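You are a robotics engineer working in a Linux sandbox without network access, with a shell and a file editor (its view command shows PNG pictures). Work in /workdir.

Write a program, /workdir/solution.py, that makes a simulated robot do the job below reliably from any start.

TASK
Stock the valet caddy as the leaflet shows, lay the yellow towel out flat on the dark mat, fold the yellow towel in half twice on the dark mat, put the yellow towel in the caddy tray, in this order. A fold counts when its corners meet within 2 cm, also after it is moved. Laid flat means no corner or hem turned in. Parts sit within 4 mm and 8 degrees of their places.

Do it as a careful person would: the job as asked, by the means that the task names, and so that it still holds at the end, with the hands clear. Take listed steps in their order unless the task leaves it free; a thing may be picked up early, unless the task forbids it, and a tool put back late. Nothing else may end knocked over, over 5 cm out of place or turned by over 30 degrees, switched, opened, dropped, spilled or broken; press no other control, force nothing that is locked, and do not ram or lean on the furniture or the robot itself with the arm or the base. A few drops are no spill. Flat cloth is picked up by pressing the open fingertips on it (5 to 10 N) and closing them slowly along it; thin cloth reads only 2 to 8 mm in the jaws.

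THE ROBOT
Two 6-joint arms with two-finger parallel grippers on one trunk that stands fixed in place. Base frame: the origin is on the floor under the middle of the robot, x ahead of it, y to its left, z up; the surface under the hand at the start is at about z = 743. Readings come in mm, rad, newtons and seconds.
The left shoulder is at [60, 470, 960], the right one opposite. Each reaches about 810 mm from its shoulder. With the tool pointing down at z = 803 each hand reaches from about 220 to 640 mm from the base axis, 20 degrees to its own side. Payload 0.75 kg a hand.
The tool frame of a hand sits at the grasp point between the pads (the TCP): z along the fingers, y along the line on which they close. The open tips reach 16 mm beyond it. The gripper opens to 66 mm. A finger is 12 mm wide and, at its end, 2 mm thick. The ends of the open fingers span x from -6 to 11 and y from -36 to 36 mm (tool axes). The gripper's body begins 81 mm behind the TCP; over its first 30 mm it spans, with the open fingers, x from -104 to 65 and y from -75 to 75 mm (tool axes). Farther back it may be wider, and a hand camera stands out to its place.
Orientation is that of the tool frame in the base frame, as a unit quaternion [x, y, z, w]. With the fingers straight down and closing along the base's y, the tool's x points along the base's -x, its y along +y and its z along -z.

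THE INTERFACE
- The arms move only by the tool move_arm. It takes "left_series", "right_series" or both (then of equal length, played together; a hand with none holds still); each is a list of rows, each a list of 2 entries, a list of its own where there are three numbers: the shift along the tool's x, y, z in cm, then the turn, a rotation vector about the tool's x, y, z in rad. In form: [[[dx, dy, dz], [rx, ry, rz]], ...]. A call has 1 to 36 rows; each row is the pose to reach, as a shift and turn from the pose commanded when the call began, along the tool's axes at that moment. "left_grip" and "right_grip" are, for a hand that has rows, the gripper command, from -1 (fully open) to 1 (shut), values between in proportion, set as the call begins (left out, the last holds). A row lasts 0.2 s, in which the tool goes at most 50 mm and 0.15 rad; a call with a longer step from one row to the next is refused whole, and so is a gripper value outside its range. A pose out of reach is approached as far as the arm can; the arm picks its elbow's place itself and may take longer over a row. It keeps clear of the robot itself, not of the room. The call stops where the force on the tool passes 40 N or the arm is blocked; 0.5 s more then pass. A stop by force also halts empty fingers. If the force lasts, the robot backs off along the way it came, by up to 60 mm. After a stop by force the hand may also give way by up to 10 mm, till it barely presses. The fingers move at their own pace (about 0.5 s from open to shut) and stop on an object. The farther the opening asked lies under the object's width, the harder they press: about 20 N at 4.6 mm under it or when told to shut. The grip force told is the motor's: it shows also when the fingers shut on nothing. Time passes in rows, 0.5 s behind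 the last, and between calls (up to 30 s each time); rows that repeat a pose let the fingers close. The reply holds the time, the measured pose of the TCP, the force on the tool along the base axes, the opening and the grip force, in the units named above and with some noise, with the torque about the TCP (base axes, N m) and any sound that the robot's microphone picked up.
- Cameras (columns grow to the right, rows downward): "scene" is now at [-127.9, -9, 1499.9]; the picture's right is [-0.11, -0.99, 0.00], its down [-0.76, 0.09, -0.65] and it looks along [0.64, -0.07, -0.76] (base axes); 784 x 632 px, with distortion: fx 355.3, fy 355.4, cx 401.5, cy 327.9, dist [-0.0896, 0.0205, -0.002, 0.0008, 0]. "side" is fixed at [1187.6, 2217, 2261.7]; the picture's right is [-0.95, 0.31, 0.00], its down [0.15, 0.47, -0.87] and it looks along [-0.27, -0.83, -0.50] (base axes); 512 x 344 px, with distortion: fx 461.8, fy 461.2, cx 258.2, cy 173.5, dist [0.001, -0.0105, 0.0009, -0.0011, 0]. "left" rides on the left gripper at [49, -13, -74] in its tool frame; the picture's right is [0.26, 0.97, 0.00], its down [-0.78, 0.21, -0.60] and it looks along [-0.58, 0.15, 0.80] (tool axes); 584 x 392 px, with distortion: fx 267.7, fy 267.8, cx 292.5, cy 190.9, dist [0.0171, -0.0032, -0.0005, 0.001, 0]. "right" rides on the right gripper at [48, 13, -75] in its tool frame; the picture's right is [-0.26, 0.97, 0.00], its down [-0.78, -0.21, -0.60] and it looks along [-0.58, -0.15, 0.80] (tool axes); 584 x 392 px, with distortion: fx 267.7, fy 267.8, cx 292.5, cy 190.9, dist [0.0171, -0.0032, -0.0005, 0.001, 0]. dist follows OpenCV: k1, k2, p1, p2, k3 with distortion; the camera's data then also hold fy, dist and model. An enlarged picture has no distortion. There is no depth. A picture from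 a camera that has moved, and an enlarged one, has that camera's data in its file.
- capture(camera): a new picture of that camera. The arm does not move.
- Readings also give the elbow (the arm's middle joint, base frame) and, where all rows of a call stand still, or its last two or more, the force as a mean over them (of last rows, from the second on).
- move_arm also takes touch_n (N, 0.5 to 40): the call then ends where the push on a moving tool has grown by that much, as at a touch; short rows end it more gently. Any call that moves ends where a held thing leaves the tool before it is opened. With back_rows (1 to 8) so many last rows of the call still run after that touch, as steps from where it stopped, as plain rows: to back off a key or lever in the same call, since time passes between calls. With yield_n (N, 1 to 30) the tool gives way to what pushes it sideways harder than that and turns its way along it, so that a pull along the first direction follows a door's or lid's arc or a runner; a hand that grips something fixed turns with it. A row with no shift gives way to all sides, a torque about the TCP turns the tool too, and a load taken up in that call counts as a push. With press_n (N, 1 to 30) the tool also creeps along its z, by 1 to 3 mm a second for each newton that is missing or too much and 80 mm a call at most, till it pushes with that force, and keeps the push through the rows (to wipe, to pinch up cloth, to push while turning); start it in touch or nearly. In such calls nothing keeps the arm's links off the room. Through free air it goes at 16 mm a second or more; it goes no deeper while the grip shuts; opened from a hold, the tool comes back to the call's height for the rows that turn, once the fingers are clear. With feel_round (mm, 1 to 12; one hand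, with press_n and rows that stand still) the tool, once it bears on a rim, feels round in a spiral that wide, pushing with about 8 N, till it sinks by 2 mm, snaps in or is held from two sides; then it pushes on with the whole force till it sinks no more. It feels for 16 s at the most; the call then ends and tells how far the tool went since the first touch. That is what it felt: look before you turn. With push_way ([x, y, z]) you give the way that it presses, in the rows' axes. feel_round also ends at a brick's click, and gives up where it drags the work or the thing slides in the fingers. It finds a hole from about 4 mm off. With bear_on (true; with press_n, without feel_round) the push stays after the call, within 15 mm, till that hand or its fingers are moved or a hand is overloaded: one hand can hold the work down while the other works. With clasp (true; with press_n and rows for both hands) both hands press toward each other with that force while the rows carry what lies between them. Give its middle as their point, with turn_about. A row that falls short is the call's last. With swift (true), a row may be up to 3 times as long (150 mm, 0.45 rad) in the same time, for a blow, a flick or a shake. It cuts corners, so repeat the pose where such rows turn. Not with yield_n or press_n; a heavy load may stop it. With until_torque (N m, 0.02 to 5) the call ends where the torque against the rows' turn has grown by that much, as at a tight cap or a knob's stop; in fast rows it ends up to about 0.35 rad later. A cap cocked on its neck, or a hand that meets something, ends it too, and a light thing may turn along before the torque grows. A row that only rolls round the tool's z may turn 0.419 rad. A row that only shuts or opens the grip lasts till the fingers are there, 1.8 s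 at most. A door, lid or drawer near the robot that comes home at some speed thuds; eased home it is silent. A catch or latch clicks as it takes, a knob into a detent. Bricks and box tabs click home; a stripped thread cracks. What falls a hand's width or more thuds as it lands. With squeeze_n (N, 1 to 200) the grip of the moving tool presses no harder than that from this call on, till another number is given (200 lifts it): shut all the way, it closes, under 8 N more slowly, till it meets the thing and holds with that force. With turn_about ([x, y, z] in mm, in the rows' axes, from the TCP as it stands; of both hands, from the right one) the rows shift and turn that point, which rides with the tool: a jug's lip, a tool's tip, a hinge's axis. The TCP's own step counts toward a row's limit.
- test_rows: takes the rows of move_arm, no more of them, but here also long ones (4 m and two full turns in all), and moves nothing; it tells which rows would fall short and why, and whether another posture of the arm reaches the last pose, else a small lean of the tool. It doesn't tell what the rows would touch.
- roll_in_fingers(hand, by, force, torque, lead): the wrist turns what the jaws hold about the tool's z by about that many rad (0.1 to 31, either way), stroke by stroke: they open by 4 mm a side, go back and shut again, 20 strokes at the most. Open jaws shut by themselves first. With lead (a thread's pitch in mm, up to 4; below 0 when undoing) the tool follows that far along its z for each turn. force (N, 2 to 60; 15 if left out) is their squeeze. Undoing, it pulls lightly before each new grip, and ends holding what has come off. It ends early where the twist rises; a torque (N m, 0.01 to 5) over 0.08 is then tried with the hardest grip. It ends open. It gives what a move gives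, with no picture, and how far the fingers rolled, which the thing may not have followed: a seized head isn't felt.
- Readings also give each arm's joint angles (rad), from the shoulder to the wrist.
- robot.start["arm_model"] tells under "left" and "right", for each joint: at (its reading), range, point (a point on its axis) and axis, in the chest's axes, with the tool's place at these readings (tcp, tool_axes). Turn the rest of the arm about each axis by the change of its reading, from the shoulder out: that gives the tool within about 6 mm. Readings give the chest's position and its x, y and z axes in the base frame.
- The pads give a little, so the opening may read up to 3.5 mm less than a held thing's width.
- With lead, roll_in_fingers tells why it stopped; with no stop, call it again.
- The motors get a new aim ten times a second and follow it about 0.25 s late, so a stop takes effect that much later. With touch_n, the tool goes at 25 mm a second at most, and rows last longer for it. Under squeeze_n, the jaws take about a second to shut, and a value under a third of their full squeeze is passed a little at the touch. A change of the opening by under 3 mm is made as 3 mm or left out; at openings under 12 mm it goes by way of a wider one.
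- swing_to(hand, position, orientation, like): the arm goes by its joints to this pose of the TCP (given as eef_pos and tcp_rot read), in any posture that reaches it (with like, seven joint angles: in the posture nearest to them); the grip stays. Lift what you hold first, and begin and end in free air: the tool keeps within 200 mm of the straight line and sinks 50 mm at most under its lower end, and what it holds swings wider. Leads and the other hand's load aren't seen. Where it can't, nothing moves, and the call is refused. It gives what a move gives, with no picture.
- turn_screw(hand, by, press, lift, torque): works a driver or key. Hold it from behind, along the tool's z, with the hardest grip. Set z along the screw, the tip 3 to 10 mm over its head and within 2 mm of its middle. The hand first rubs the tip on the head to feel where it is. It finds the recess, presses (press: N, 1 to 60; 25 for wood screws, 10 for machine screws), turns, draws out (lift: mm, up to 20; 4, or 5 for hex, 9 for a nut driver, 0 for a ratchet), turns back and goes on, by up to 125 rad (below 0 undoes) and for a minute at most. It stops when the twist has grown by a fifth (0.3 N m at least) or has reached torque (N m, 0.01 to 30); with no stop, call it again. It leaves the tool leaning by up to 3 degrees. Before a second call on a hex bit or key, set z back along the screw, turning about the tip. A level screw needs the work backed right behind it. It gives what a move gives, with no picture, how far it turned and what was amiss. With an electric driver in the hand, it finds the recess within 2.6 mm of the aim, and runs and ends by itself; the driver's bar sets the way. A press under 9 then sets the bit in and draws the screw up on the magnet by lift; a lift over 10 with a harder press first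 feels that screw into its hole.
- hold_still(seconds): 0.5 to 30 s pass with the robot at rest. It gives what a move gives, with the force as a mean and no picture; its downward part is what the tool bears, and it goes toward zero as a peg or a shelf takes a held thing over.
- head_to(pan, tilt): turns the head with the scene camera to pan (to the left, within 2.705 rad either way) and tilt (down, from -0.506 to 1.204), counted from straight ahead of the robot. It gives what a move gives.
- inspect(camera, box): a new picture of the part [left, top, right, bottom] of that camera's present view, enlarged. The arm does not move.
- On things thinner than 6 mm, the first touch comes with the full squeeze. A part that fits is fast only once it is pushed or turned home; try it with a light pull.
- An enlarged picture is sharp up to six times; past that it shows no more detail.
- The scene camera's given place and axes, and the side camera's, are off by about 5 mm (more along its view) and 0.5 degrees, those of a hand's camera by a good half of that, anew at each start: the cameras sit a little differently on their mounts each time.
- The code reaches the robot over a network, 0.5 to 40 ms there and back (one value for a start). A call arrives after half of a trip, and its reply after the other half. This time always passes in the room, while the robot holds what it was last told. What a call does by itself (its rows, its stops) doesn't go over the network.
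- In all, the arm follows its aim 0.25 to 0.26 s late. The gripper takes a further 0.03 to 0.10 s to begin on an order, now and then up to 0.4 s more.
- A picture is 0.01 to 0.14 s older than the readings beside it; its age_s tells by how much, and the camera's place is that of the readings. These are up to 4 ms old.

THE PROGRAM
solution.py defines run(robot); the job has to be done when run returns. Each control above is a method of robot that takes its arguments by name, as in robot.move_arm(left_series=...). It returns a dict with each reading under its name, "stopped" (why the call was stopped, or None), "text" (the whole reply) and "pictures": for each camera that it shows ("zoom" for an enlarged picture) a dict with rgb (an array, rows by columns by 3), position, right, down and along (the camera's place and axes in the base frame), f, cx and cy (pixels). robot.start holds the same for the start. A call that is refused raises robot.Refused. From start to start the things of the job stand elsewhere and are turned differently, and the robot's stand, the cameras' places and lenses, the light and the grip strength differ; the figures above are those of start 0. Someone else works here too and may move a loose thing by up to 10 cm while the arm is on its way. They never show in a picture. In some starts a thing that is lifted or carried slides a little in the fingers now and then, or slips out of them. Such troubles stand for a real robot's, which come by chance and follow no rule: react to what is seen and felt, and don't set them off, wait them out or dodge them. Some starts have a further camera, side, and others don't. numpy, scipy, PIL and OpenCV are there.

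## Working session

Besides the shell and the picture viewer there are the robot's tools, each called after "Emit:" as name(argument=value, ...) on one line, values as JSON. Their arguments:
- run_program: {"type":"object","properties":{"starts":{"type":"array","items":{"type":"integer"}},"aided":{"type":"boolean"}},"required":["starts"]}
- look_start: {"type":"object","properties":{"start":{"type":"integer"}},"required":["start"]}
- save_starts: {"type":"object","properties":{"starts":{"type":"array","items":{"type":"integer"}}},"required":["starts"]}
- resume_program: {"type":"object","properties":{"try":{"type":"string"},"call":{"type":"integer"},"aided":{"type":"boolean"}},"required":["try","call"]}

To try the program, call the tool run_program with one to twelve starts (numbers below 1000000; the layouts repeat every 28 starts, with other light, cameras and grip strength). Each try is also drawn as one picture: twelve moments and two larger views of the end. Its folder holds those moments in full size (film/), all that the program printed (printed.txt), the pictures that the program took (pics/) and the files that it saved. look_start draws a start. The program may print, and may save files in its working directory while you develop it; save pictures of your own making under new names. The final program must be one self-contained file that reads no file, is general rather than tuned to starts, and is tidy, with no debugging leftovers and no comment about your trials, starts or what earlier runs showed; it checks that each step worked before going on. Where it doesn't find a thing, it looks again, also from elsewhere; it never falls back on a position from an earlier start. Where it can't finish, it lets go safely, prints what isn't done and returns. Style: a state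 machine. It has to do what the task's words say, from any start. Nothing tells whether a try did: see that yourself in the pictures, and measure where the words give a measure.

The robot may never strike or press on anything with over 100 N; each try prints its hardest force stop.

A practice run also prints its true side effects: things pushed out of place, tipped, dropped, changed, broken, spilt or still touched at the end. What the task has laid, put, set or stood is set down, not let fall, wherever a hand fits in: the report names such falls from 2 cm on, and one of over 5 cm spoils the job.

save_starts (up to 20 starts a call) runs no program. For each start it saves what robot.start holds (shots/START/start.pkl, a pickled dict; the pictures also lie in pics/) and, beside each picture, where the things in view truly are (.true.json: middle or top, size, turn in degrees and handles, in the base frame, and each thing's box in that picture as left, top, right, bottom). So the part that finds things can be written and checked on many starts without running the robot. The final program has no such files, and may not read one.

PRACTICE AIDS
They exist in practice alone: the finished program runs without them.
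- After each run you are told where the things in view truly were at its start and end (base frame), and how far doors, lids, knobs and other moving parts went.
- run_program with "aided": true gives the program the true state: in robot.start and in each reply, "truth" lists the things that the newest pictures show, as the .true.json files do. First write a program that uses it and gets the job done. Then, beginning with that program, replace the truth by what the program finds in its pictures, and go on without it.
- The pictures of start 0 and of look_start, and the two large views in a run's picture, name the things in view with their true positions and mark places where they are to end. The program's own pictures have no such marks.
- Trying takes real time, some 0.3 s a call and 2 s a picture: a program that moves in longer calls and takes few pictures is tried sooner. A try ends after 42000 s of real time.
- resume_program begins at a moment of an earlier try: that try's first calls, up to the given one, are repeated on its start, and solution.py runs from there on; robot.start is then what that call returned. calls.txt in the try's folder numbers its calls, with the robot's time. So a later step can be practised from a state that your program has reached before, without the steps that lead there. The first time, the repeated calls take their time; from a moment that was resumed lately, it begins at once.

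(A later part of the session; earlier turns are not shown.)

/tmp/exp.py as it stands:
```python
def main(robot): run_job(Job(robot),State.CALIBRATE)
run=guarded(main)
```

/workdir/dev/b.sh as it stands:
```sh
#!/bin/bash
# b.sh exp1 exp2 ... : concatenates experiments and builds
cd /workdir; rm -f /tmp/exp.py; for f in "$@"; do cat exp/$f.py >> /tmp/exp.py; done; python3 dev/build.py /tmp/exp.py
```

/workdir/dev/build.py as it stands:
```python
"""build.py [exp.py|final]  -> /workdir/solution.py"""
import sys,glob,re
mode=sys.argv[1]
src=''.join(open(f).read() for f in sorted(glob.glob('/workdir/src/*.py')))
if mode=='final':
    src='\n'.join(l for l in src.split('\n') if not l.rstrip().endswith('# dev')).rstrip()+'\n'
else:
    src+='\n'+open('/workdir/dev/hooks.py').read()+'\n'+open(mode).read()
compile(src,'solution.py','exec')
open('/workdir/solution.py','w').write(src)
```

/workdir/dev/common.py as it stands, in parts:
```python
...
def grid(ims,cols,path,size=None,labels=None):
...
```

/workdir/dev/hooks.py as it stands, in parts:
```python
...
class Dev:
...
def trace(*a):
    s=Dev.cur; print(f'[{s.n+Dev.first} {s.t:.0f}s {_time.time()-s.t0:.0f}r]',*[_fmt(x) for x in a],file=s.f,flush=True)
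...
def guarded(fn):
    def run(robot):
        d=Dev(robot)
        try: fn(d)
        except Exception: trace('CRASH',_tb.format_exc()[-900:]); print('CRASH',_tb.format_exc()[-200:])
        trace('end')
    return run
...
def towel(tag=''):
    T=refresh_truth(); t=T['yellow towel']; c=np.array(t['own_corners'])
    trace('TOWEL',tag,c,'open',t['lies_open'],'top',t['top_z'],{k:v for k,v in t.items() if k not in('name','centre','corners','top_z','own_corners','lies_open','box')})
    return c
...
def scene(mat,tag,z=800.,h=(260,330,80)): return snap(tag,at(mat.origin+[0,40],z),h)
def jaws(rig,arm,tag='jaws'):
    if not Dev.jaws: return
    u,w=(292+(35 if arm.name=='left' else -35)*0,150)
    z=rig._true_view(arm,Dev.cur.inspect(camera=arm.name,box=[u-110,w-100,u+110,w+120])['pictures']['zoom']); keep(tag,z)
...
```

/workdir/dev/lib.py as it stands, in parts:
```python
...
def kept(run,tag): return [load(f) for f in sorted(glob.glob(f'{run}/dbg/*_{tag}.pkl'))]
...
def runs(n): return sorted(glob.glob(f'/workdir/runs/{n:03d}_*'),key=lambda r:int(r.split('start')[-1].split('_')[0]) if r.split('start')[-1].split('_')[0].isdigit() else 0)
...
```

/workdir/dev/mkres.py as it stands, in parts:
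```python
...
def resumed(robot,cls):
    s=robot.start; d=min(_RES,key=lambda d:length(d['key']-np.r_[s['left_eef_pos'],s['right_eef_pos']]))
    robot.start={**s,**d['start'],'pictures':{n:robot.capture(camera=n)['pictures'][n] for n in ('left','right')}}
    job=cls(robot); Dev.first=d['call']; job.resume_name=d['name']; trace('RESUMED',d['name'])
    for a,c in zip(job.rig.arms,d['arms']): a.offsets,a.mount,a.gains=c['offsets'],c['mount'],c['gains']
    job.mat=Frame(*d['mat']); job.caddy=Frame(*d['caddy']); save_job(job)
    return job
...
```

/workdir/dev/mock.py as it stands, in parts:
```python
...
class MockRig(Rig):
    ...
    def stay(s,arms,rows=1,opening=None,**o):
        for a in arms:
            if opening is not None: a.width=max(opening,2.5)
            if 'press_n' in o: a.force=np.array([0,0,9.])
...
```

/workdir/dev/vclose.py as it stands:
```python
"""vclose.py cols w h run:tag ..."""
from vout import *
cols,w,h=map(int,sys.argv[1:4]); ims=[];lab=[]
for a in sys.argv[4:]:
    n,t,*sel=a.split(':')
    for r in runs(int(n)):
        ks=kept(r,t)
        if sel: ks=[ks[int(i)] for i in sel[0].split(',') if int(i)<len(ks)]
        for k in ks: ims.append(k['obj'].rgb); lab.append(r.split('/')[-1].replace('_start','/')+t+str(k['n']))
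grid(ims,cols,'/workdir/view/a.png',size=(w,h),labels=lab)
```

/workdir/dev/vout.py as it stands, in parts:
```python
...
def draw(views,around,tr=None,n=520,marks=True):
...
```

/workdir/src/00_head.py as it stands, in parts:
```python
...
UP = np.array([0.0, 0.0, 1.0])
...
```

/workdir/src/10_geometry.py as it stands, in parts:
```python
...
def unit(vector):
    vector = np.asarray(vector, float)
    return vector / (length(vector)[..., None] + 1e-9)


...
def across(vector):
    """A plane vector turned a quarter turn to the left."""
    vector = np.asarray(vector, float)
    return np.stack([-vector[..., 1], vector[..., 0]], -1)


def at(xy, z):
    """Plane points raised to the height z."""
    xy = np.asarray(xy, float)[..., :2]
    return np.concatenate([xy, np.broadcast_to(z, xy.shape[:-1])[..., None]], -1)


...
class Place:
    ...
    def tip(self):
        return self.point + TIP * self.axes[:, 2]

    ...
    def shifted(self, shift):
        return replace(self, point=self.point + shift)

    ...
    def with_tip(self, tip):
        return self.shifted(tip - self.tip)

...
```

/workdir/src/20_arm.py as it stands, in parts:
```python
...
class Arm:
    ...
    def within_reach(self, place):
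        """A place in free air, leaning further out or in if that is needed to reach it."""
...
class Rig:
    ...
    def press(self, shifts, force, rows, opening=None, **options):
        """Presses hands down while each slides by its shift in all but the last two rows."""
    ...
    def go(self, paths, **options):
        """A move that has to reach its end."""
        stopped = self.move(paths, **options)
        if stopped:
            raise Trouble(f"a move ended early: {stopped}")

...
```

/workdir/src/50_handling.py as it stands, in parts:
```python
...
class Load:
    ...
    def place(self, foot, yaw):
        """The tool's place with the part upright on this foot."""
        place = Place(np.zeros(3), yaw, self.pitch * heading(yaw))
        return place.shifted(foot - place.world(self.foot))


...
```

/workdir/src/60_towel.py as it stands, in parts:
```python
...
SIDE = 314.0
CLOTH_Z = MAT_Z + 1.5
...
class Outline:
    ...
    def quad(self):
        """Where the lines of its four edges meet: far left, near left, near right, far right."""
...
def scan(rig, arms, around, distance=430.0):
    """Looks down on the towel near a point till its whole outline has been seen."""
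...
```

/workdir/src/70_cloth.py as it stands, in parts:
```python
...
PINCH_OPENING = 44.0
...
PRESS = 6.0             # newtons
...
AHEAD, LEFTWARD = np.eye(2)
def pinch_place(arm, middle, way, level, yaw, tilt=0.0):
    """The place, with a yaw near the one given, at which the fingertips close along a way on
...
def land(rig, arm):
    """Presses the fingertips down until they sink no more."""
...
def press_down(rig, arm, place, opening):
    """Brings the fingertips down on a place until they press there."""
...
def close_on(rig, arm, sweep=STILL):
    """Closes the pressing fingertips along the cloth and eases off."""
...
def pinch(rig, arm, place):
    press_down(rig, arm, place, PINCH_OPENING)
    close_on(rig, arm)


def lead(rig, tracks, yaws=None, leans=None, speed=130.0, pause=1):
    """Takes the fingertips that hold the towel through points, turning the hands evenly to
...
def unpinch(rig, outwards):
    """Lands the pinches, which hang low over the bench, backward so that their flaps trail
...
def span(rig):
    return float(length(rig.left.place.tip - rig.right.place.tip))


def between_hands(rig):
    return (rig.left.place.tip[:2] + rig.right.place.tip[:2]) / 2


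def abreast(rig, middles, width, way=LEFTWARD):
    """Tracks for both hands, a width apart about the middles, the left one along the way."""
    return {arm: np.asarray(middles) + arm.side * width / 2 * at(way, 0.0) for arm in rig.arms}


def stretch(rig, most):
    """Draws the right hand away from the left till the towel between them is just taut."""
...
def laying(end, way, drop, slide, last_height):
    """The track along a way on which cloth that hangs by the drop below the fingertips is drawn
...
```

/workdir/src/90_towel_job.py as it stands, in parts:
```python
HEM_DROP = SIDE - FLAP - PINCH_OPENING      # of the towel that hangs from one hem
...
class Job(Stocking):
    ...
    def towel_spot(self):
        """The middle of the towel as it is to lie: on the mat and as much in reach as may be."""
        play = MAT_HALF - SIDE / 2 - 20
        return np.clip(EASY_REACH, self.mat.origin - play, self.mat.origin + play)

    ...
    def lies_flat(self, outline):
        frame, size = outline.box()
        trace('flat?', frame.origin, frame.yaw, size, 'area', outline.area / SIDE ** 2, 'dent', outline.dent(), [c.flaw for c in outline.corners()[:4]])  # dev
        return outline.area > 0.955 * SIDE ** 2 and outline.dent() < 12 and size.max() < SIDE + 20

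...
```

```bash
cd /workdir && for s in 14 15 16 19 21 23 25; do echo -n "$s: "; grep -E "flat\?" runs/040_start$s/log.txt | awk '{printf "%s %s a%s d%s | ", $1,$5,$9,$11}'; echo; done
cat > exp/t2.py <<'EOF'
Dev.jaws=True
def look(job,tag,around=None):
    job.towel=scan(job.rig,job.rig.arms,job.towel.middle if job.towel else job.towel_spot); towel(tag); return job.lies_flat(job.towel)
def hem_of(job,inward):
    q=job.towel.quad(); return (q[[1,2]] if inward[0]>0 else q[[0,3]])
def drag(job,way,dist):
    rig=job.rig; hem=hem_of(job,-way); along=unit(hem[1]-hem[0])
    for arm,c in zip(rig.arms,hem):
        p=c+arm.side*62*along-22*way
        press_down(rig,arm,pinch_place(arm,p,along,CLOTH_Z,0.0,0.35*way[0]),PINCH_OPENING)
    rig.press({a:dist*way for a in rig.arms},PRESS,rows=14); trace('dragged',*[(a.place.tip,a.force) for a in rig.arms])
    rig.go({a:a.within_reach(a.place.shifted(50*UP)) for a in rig.arms},speed=70)
def respread(job,inward,mode):
    rig=job.rig; hem=hem_of(job,inward); alongs={}
    for arm,c,o in zip(rig.arms,hem,hem[::-1]):
        along=unit(o-c); inw=across(along)*np.sign(across(along)@inward)
        if mode=='A': pinch(rig,arm,pinch_place(arm,c+38*inw+52*along,inw,CLOTH_Z,-arm.side*1.57))
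        if mode=='B': pinch(rig,arm,pinch_place(arm,c+14*inw+38*along,along,CLOTH_Z,0.))
        if mode=='C':
            press_down(rig,arm,pinch_place(arm,c+10*inw+18*along,inw,CLOTH_Z,-arm.side*1.57),40.); close_on(rig,arm,20*inw)
    drop={'A':HEM_DROP,'B':SIDE-25,'C':SIDE-30}[mode]; rest={'A':54,'B':14,'C':25}[mode]
    middle=np.array([405. if inward[0]>0 else 410.,job.towel_spot[1]])
    end=middle-(SIDE/2-rest)*inward; track=laying(end,-inward,drop,50.,22. if mode=='A' else 12.)
    track[:,0]=np.maximum(track[:,0],200)
    top,w=track[0,2],span(rig)-8; way=unit((rig.left.place.tip-rig.right.place.tip)[:2])
    lead(rig,abreast(rig,[at(between_hands(rig)+60*inward,top)],w,way)); lead(rig,abreast(rig,[at(middle,top)],w))
    w=stretch(rig,w+22); lead(rig,abreast(rig,track[:1],w),pause=4); towel('hang'+mode); scene(job.mat,'p_hang',900.,(120,220,150)); [jaws(rig,a) for a in rig.arms]
    lead(rig,abreast(rig,track[1:],w),speed=110); towel('laid'+mode); scene(job.mat,'p_laid',760.,(220,220,40))
    if mode=='A': unpinch(rig,{a:-inward for a in rig.arms})
    if mode=='B':
        rig.go({a:a.place.with_tip(at(a.place.tip[:2]-a.side*6*LEFTWARD,CLOTH_Z+6)) for a in rig.arms},speed=40,pause=1)
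        for a in rig.arms: land(rig,a); jaws(rig,a)
        rig.press({a:a.side*27*LEFTWARD for a in rig.arms},PRESS,rows=6,opening=54.); [jaws(rig,a) for a in rig.arms]
        rig.go({a:a.within_reach(a.place.shifted(50*UP)) for a in rig.arms},speed=70)
    if mode=='C':
        rig.go({a:a.place.with_tip(at(a.place.tip[:2]-4*inward,CLOTH_Z+5)) for a in rig.arms},speed=40,pause=1)
        rig.stay(rig.arms,3,opening=14.); [jaws(rig,a) for a in rig.arms]
        rig.go({a:a.place.shifted(at(-45*inward,2.)) for a in rig.arms},speed=50); [jaws(rig,a) for a in rig.arms]
        rig.go({a:a.within_reach(a.place.shifted(50*UP)) for a in rig.arms},speed=70)
def main(robot):
    job=resumed(robot,Job); mode={'15':'A','16':'B','23':'C'}[job.resume_name[9:11]]
    look(job,'begin'); drag(job,AHEAD,60.); look(job,'dragged')
    for inward in (AHEAD,-AHEAD,AHEAD):
        respread(job,inward,mode)
        if not look(job,'after'+mode): drag(job,inward,50.); look(job,'dragged')
run=guarded(main)
EOF
cd dev && python3 mkres.py 040_start15:464 040_start16:474 040_start23:448 && cd .. && dev/b.sh res t2; grep -n "^448\|^ *448 " runs/040_start23/calls.txt | cut -c1-100
```

```text
14: [590 [558.0,300.1] a0.30 d60.36 | [667 [421.9,-15.9] a0.98 d20.34 | [713 [367.2,-0.1] a0.91 d8.63 | [756 [420.7,-17.0] a0.99 d15.30 | 
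15: [378 [484.3,249.0] a0.30 d64.21 | [464 [421.2,-23.7] a0.96 d35.71 | [509 [372.7,-0.1] a0.93 d13.66 | [551 [419.7,-22.2] a0.96 d25.02 | 
16: [392 [506.7,421.9] a0.29 d70.00 | [474 [397.0,1.9] a0.96 d26.52 | [520 [368.2,2.5] a0.92 d10.57 | [562 [410.6,5.0] a0.99 d14.30 | 
19: [359 [551.1,311.2] a0.29 d52.97 | [437 [414.9,-3.2] a1.00 d14.26 | [480 [369.5,7.0] a0.94 d18.60 | 
21: [379 [506.8,270.8] a0.31 d59.86 | [455 [413.5,-23.5] a1.03 d13.74 | [500 [366.1,-0.4] a0.92 d10.94 | [548 [411.5,-23.5] a1.00 d29.90 | 
23: [365 [558.3,414.5] a0.34 d53.62 | [448 [407.0,4.3] a0.95 d43.76 | [495 [379.6,-1.3] a0.90 d26.77 | [541 [409.0,5.1] a0.94 d36.66 | 
25: [390 [529.3,469.6] a0.30 d40.11 | [470 [415.2,12.9] a0.94 d32.15 | [513 [389.8,-2.0] a0.90 d12.78 | [554 [408.2,16.7] a0.94 d38.23 | 
448:448 747.2 s capture
```

Emit:
resume_program(try="040_start15", call=464, aided=true)

```text
start 15: the program ran to its end; ended at 886 s after 68 calls; force stops 0; side effects: valet towel is still touched; picture: runs/041_start15/film.png
truly, at the start (base frame, mm): valet caddy middle [440.0, -464.0, 760.0], turned 68.0 degrees; glass cleaner bottle middle [493.0, 423.0, 800.0], turned -175.0 degrees; wax bottle middle [258.0, 208.0, 800.0], turned -178.0 degrees; wheel cleaner bottle middle [324.0, 286.0, 800.0], turned -118.0 degrees; touch-up paint stick middle [380.0, 418.0, 782.0], turned 24.0 degrees; lacquer stick middle [352.0, 176.0, 782.0], turned 148.0 degrees; door seal stick middle [249.0, 396.0, 782.0], turned -96.0 degrees; lock oil stick middle [246.0, 268.0, 782.0], turned 90.0 degrees; yellow towel middle [501.0, 288.0, 758.0], its own corners [[481.0, 318.0, 742.0], [577.0, 223.0, 762.0], [555.0, 215.0, 769.0], [373.0, 364.0, 741.0]], 31% lying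 open; dark mat top [435.0, -60.0, 743.0], turned -90.0 degrees; caddy tray top [494.0, -486.0, 744.0], turned 68.0 degrees
truly, at the end (base frame, mm): valet caddy middle [440.0, -464.0, 760.0], turned 68.0 degrees; glass cleaner bottle middle [297.0, -480.0, 808.0], turned 103.0 degrees; wax bottle middle [322.0, -417.0, 808.0], turned 155.0 degrees; wheel cleaner bottle middle [347.0, -354.0, 808.0], turned 60.0 degrees; touch-up paint stick middle [347.0, -509.0, 790.0], turned 12.0 degrees; lacquer stick middle [367.0, -462.0, 790.0], turned -42.0 degrees; door seal stick middle [387.0, -415.0, 790.0], turned 136.0 degrees; lock oil stick middle [404.0, -368.0, 790.0], turned 156.0 degrees; yellow towel middle [595.0, 65.0, 883.0], its own corners [[631.0, 104.0, 787.0], [466.0, 41.0, 744.0], [646.0, 28.0, 807.0], [580.0, 99.0, 984.0]], 17% lying open; dark mat top [435.0, -60.0, 743.0], turned -90.0 degrees; caddy tray top [494.0, -486.0, 744.0], turned 68.0 degrees; valet leaflet middle [795.0, -275.0, 873.0], turned -92.0 degrees
CRASH  ~~~~^^^^^^^^^^^^^^^^^^^^^^^^^^^^^^^^^^^^^^
  File "solution.py", line 1467, in lead
    raise Trouble("the towel slipped out of the fingers")
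<run_path>.Trouble: the towel slipped out of the fingers
```

Emit:
resume_program(try="040_start16", call=474, aided=true)

```text
start 16: the program ran to its end; ended at 1219 s after 266 calls; force stops 0; side effects: none; picture: runs/042_start16/film.png
truly, at the start (base frame, mm): valet caddy middle [397.0, -395.0, 760.0], turned 7.0 degrees; glass cleaner bottle middle [378.0, 518.0, 800.0], turned -16.0 degrees; wax bottle middle [248.0, 299.0, 800.0], turned -114.0 degrees; wheel cleaner bottle middle [346.0, 345.0, 800.0], turned -91.0 degrees; touch-up paint stick middle [412.0, 302.0, 782.0], turned -93.0 degrees; lacquer stick middle [311.0, 466.0, 782.0], turned -4.0 degrees; door seal stick middle [314.0, 421.0, 782.0], turned 164.0 degrees; lock oil stick middle [254.0, 441.0, 782.0], turned 134.0 degrees; yellow towel middle [534.0, 409.0, 758.0], its own corners [[505.0, 413.0, 741.0], [608.0, 319.0, 742.0], [596.0, 358.0, 744.0], [392.0, 442.0, 741.0]], 28% lying open; dark mat top [435.0, 40.0, 743.0], turned -90.0 degrees; caddy tray top [404.0, -454.0, 744.0], turned 7.0 degrees; valet leaflet middle [759.0, -71.0, 873.0], turned -93.0 degrees
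truly, at the end (base frame, mm): valet caddy middle [397.0, -395.0, 760.0], turned 7.0 degrees; glass cleaner bottle middle [314.0, -277.0, 808.0], turned -116.0 degrees; wax bottle middle [382.0, -270.0, 808.0], turned 157.0 degrees; wheel cleaner bottle middle [450.0, -260.0, 808.0], turned -39.0 degrees; touch-up paint stick middle [313.0, -337.0, 790.0], turned -106.0 degrees; lacquer stick middle [364.0, -330.0, 790.0], turned -30.0 degrees; door seal stick middle [414.0, -324.0, 790.0], turned 17.0 degrees; lock oil stick middle [464.0, -318.0, 790.0], turned 147.0 degrees; yellow towel middle [438.0, 24.0, 746.0], its own corners [[567.0, 148.0, 744.0], [567.0, -101.0, 744.0], [279.0, -124.0, 744.0], [292.0, 184.0, 752.0]], 95% lying open; dark mat top [435.0, 40.0, 743.0], turned -90.0 degrees; caddy tray top [404.0, -454.0, 744.0], turned 7.0 degrees
```

Emit:
resume_program(try="040_start23", call=448, aided=true)

```text
start 23: the program ran to its end; ended at 946 s after 129 calls; force stops 0; side effects: none; picture: runs/043_start23/film.png
truly, at the start (base frame, mm): valet caddy middle [476.0, -385.0, 760.0], turned 20.0 degrees; glass cleaner bottle middle [312.0, 446.0, 800.0], turned 72.0 degrees; wax bottle middle [300.0, 304.0, 800.0], turned -87.0 degrees; wheel cleaner bottle middle [366.0, 315.0, 800.0], turned 25.0 degrees; touch-up paint stick middle [352.0, 562.0, 782.0], turned 65.0 degrees; lacquer stick middle [244.0, 291.0, 782.0], turned -81.0 degrees; door seal stick middle [389.0, 486.0, 782.0], turned -138.0 degrees; lock oil stick middle [242.0, 400.0, 782.0], turned -172.0 degrees; yellow towel middle [582.0, 408.0, 759.0], its own corners [[592.0, 422.0, 741.0], [645.0, 310.0, 758.0], [603.0, 336.0, 783.0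], [484.0, 537.0, 741.0]], 33% lying open; dark mat top [435.0, 40.0, 743.0], turned -90.0 degrees; caddy tray top [496.0, -441.0, 744.0], turned 20.0 degrees
truly, at the end (base frame, mm): valet caddy middle [476.0, -387.0, 760.0], turned 20.0 degrees; glass cleaner bottle middle [368.0, -290.0, 808.0], turned -21.0 degrees; wax bottle middle [432.0, -266.0, 808.0], turned 176.0 degrees; wheel cleaner bottle middle [497.0, -243.0, 808.0], turned 91.0 degrees; touch-up paint stick middle [381.0, -347.0, 790.0], turned -17.0 degrees; lacquer stick middle [428.0, -330.0, 790.0], turned -79.0 degrees; door seal stick middle [476.0, -314.0, 790.0], turned 42.0 degrees; lock oil stick middle [525.0, -296.0, 790.0], turned -164.0 degrees; yellow towel middle [398.0, 13.0, 745.0], its own corners [[551.0, 170.0, 750.0], [553.0, -139.0, 753.0], [244.0, -147.0, 744.0], [251.0, 161.0, 762.0]], 98% lying open; dark mat top [435.0, 40.0, 743.0], turned -90.0 degrees; caddy tray top [495.0, -443.0, 744.0], turned 20.0 degrees; valet leaflet middle [756.0, -184.0, 873.0], turned -92.0 degrees
CRASH opped = self.move(paths, **options)
  File "solution.py", line 422, in move
    raise Trouble(f"a way is out of the {arm.name} hand's reach")
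<run_path>.Trouble: a way is out of the left hand's reach
```

```bash
cd /workdir; for r in 041_start15 042_start16 043_start23; do echo "-- $r"; grep -E "TOWEL|flat\?|pinched|dragged|!|line" runs/$r/log.txt | awk '{$2="";$3="";print}' | sed 's/\.0//g; s/top.*//' | cut -c1-150 | head -42; done; cd dev; python3 - <<'EOF'
from vout import *
ims=[];lab=[]
for n in (41,42,43):
    for r in runs(n):
        for k in kept(r,'scan'): ims.append(draw(k['obj'],k['around'],k['truth'] if 'yellow towel' in k['truth'] else None,n=420)[0]); lab.append('%d n%d'%(n,k['n']))
grid(ims,5,'/workdir/view/a.png',size=(380,380),labels=lab)
EOF
```

```text
-- 041_start15
[480   TOWEL begin [[566,136,744],[576,-178,744],[262,-177,744],[268,123,744]] open 0.93 
[480   flat? [420,-23.9] 01 [319.2,322.6] area 0.96 dent 33.82 [0.64,0.80,1.37,27]
[493   ! move_arm left hand out of reach, approached as far as the arm can: row 6 (row 6: joint 2 at its end (1 is at the shoulder); short by 2 mm and
[493   dragged [[574.5,65.1,748.8],[-15.6,9.6,8]] [[586.4,-109.2,749.3],[-14.9,-8.2,9.1]]
[506   TOWEL dragged [[589,128,744],[603,-170,745],[287,-182,744],[277,122,744]] open 0.94 
[506   flat? [443.8,-22] 03 [323.3,320.5] area 0.98 dent 22.19 [0.80,0.82,10,1.29]
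[513   pinched [340.4,82.1,745.2] 2.10
[523   pinched [323.3,-138.5,745] 9.90
[530   ! move_arm s
File   2078, in run
File   2162, in main
File   2145, in respread
File   1467, in lead
-- 042_start16
[487   TOWEL begin [[573,147,745],[545,-167,745],[255,-146,744],[260,162,744]] open 0.93 
[487   flat? [396.9,2.4] -07 [318.2,324.1] area 0.97 dent 29.39 [0.47,0.83,0.93,1.31]
[500   ! move_arm left hand out of reach, approached as far as the arm can: row 12 (row 12: joint 2 at its end (1 is at the shoulder); short by 4 mm a
[500   dragged [[599,78.8,764.9],[-24.2,20.7,7.3]] [[582.2,-93.3,748.7],[-15.9,-10,8.7]]
[513   TOWEL dragged [[618,135,745],[604,-154,745],[289,-150,744],[302,166,744]] open 0.95 
[513   flat? [442.2,1.6] -04 [322.5,321.6] area 0.99 dent 18.81 [0.47,0.56,0.60,0.61]
[520   pinched [301.7,133.1,744.5] 2.50
[529   pinched [289.9,-108.7,744.8] 2.50
[538   TOWEL hangB [[623,166,791],[612,-142,794],[599,-116,1054],[619,115,1040]] open 0.12 
[544   TOWEL laidB [[569,170,745],[539,-133,744],[260,-112,754],[276,141,744]] open 0.87 
[563   TOWEL afterB [[569,170,745],[539,-133,744],[259,-112,744],[279,178,746]] open 0.90 
[563   flat? [409.1,17.4] -03 [321.3,315.7] area 0.94 dent 34.18 [0.59,1.14,1.21,1.62]
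[577   ! move_arm left hand out of reach, approached as far as the arm can: row 11 (row 11: joint 2 at its end (1 is at the shoulder); short by 1 mm a
[577   dragged [[597.8,79.5,765.9],[-17.1,13.2,7.6]] [[584.6,-78.5,750.4],[-18.1,-16,4.5]]
[590   TOWEL dragged [[603,159,745],[596,-130,744],[280,-127,744],[305,181,750]] open 0.92 
[590   flat? [433.9,19.2] -05 [323.2,314.8] area 0.95 dent 31.62 [0.48,0.92,12,1.18]
[597   pinched [589.1,102.4,747.4] 2.50
[606   pinched [575.6,-93.9,748.3] 2.30
[615   TOWEL hangB [[234,100,1021],[238,-89,1039],[223,-148,803],[202,149,794]] open 0.14 
[620   TOWEL laidB [[560,94,744],[572,-95,743],[266,-148,744],[266,160,752]] open 0.89 
[641   TOWEL afterB [[564,109,744],[567,-113,744],[266,-148,744],[270,161,751]] open 0.93 
[641   flat? [408.4,9.3] 03 [320.4,317.1] area 0.96 dent 36.66 [0.83,15,1.34,1.53]
[655   dragged [[235.6,105.5,744.8],[12.8,-5.2,10.8]] [[241.5,-92.3,745.9],[14,5,10.5]]
[666   TOWEL dragged [[537,113,744],[542,-124,744],[229,-146,743],[234,157,752]] open 0.94 
[666   flat? [381.5,5.6] -00 [327.9,313.9] area 0.98 dent 273 [0.77,0.91,12,1.76]
[673   pinched [239.8,125,744.3] 2.50
[681   ! move_arm right hand out of reach, approached as far as the arm can: row 3 (row 3: the arm would meet the robot's body; short by 0 mm and 0 ra
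[682   pinched [237.3,-109.4,745] 90
[691   TOWEL hangB [[618,144,794],[602,-124,796],[599,-115,1051],[610,133,1032]] open 0.12 
[696   TOWEL laidB [[545,149,744],[523,-111,744],[260,-115,753],[267,146,744]] open 0.89 
[716   TOWEL afterB [[545,149,744],[523,-111,744],[257,-115,744],[264,184,751]] open 0.91 
[716   flat? [396.7,19.3] -05 [309.1,323.1] area 0.95 dent 29.67 [1.78,2.28,2.46,59]
[729   dragged [[574.8,99.7,747.6],[-15.4,7.8,9.3]] [[569.9,-63.2,748.8],[-16.3,-11.7,8.4]]
[740   TOWEL dragged [[567,148,744],[567,-101,744],[279,-124,744],[292,184,752]] open 0.95 
[740   flat? [429.1,24.1] -03 [321.8,316.2] area 0.98 dent 30.35 [0.68,19]
-- 043_start23
[464   TOWEL begin [[567,160,750],[561,-152,755],[297,-148,744],[253,159,746]] open 0.91 
[464   flat? [406.5,5.4] 00 [321,322.8] area 0.95 dent 44.33 [0.49,0.52,1.35,1.80]
[478   ! move_arm right hand out of reach, approached as far as the arm can: row 11 (row 11: joint 2 at its end (1 is at the shoulder); short by 2 mm 
[478   dragged [[595.7,88.2,747.5],[-16,8.9,8.6]] [[600.5,-89.4,757.7],[-22.2,-17.3,7.1]]
[493   TOWEL dragged [[617,150,752],[606,-143,754],[301,-148,744],[303,166,746]] open 0.96 
[493   flat? [450.3,4.2] -02 [322.9,322.8] area 10 dent 16.10 [0.51,0.60,0.66,0.81]
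[500   pinched [318.5,150.9,744.9] 7.30
[509   pinched [319.5,-137.3,745] 2.30
[519   TOWEL hangC [[611,151,765],[619,-158,778],[616,-153,1051],[607,154,1070]] open 08 
[525   TOWEL laidC [[577,161,749],[568,-152,755],[287,-151,756],[285,151,768]] open 0.93 
[542   TOWEL afterC [[571,163,750],[565,-151,755],[280,-150,744],[264,158,757]] open 0.96 
[542   flat? [413,4.6] 00 [313.9,326.9] area 10 dent 11.91 [0.37,0.98,1.17,1.70]
[548   pinched [540.5,146.1,744.9] 9.10
[557   pinched [541.6,-144,745.3] 15.10
[558   ! move_arm s
[567   TOWEL hangC [[214,168,1061],[216,-140,1076],[249,-140,769],[208,165,770]] open 0.12 
[572   TOWEL laidC [[544,173,745],[543,-140,756],[243,-148,744],[249,160,762]] open 0.97 
File   2078, in run
File   2162, in main
File   2156, in respread
File   487, in go
File   422, in move
```

View /workdir/view/a.png

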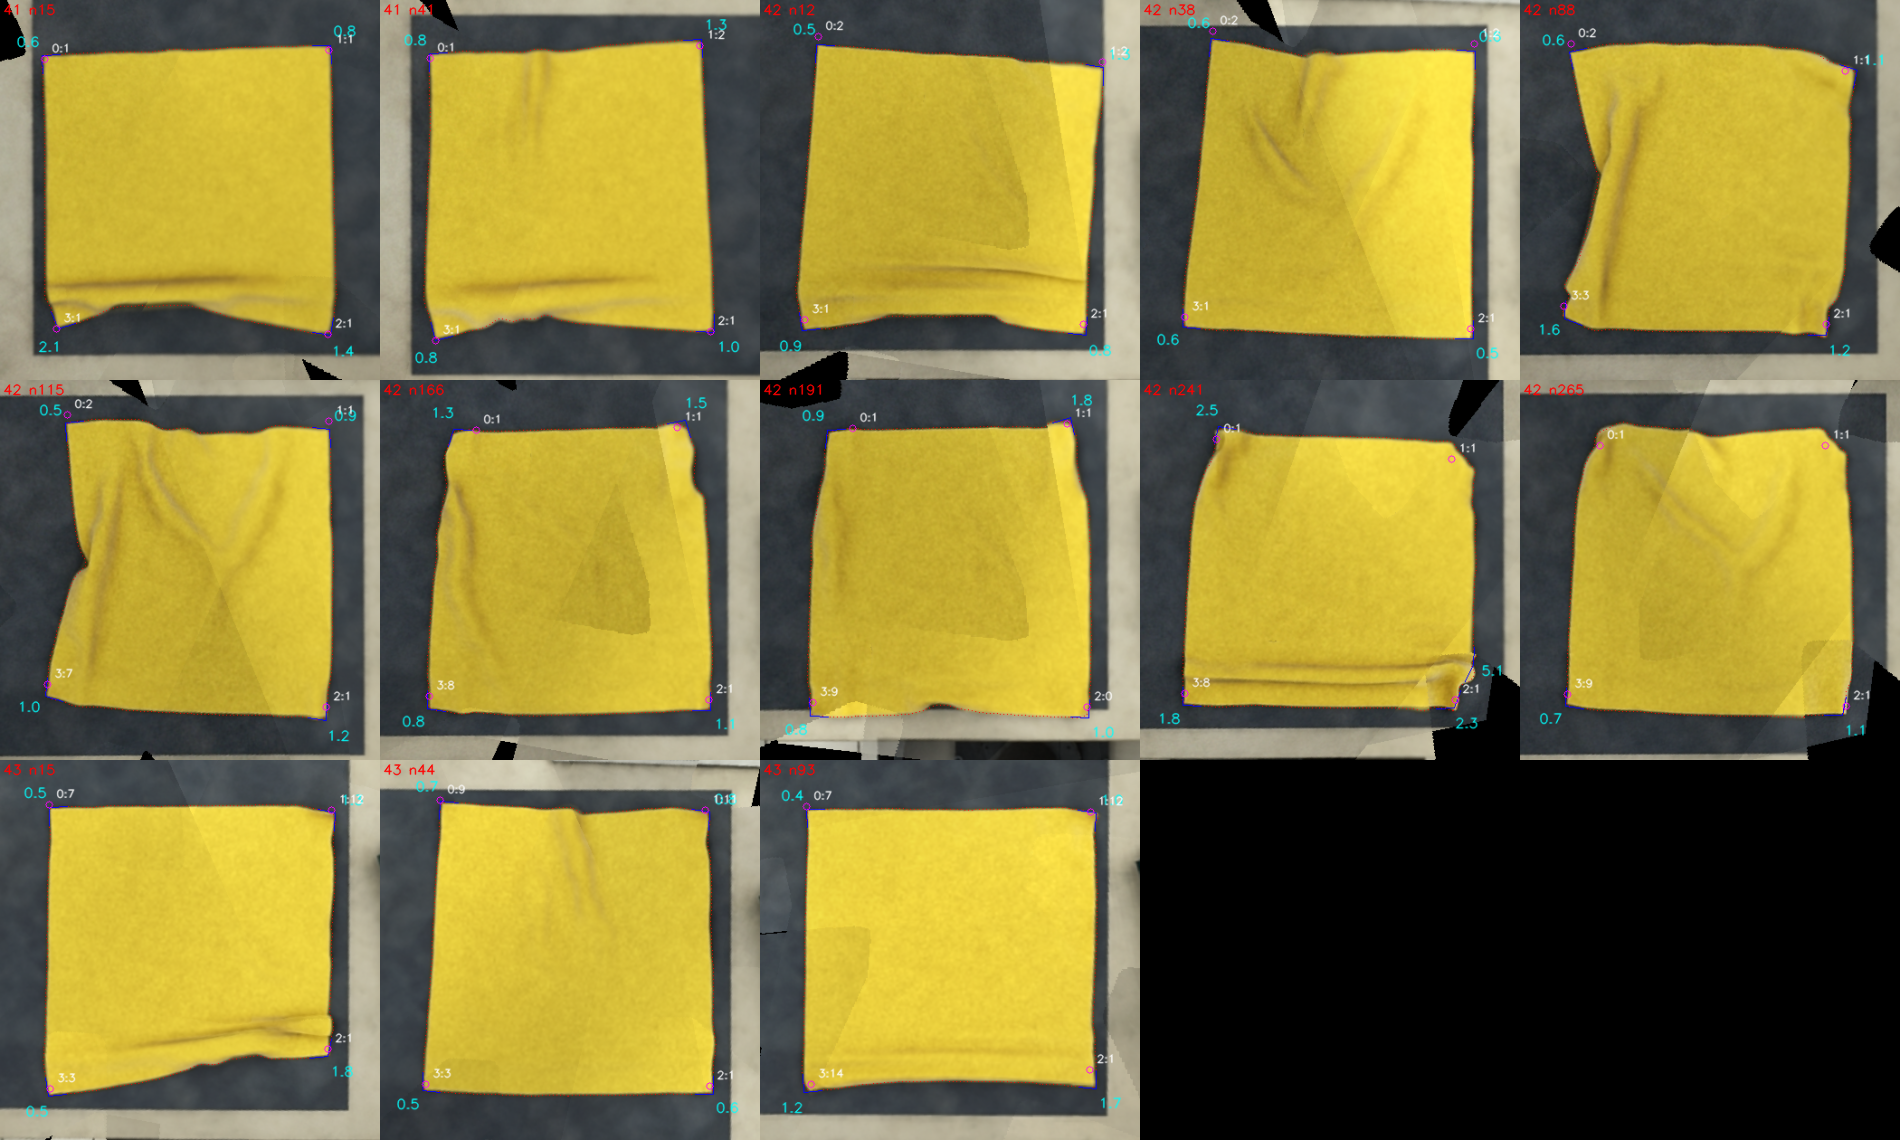

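```bash
cd /workdir/dev && python3 vclose.py 5 380 380 43:jaws:0,1,2,3,4,5,6,7,8,9,10,11 43:p_hang:0 43:p_laid
```

```text
(no output)
```

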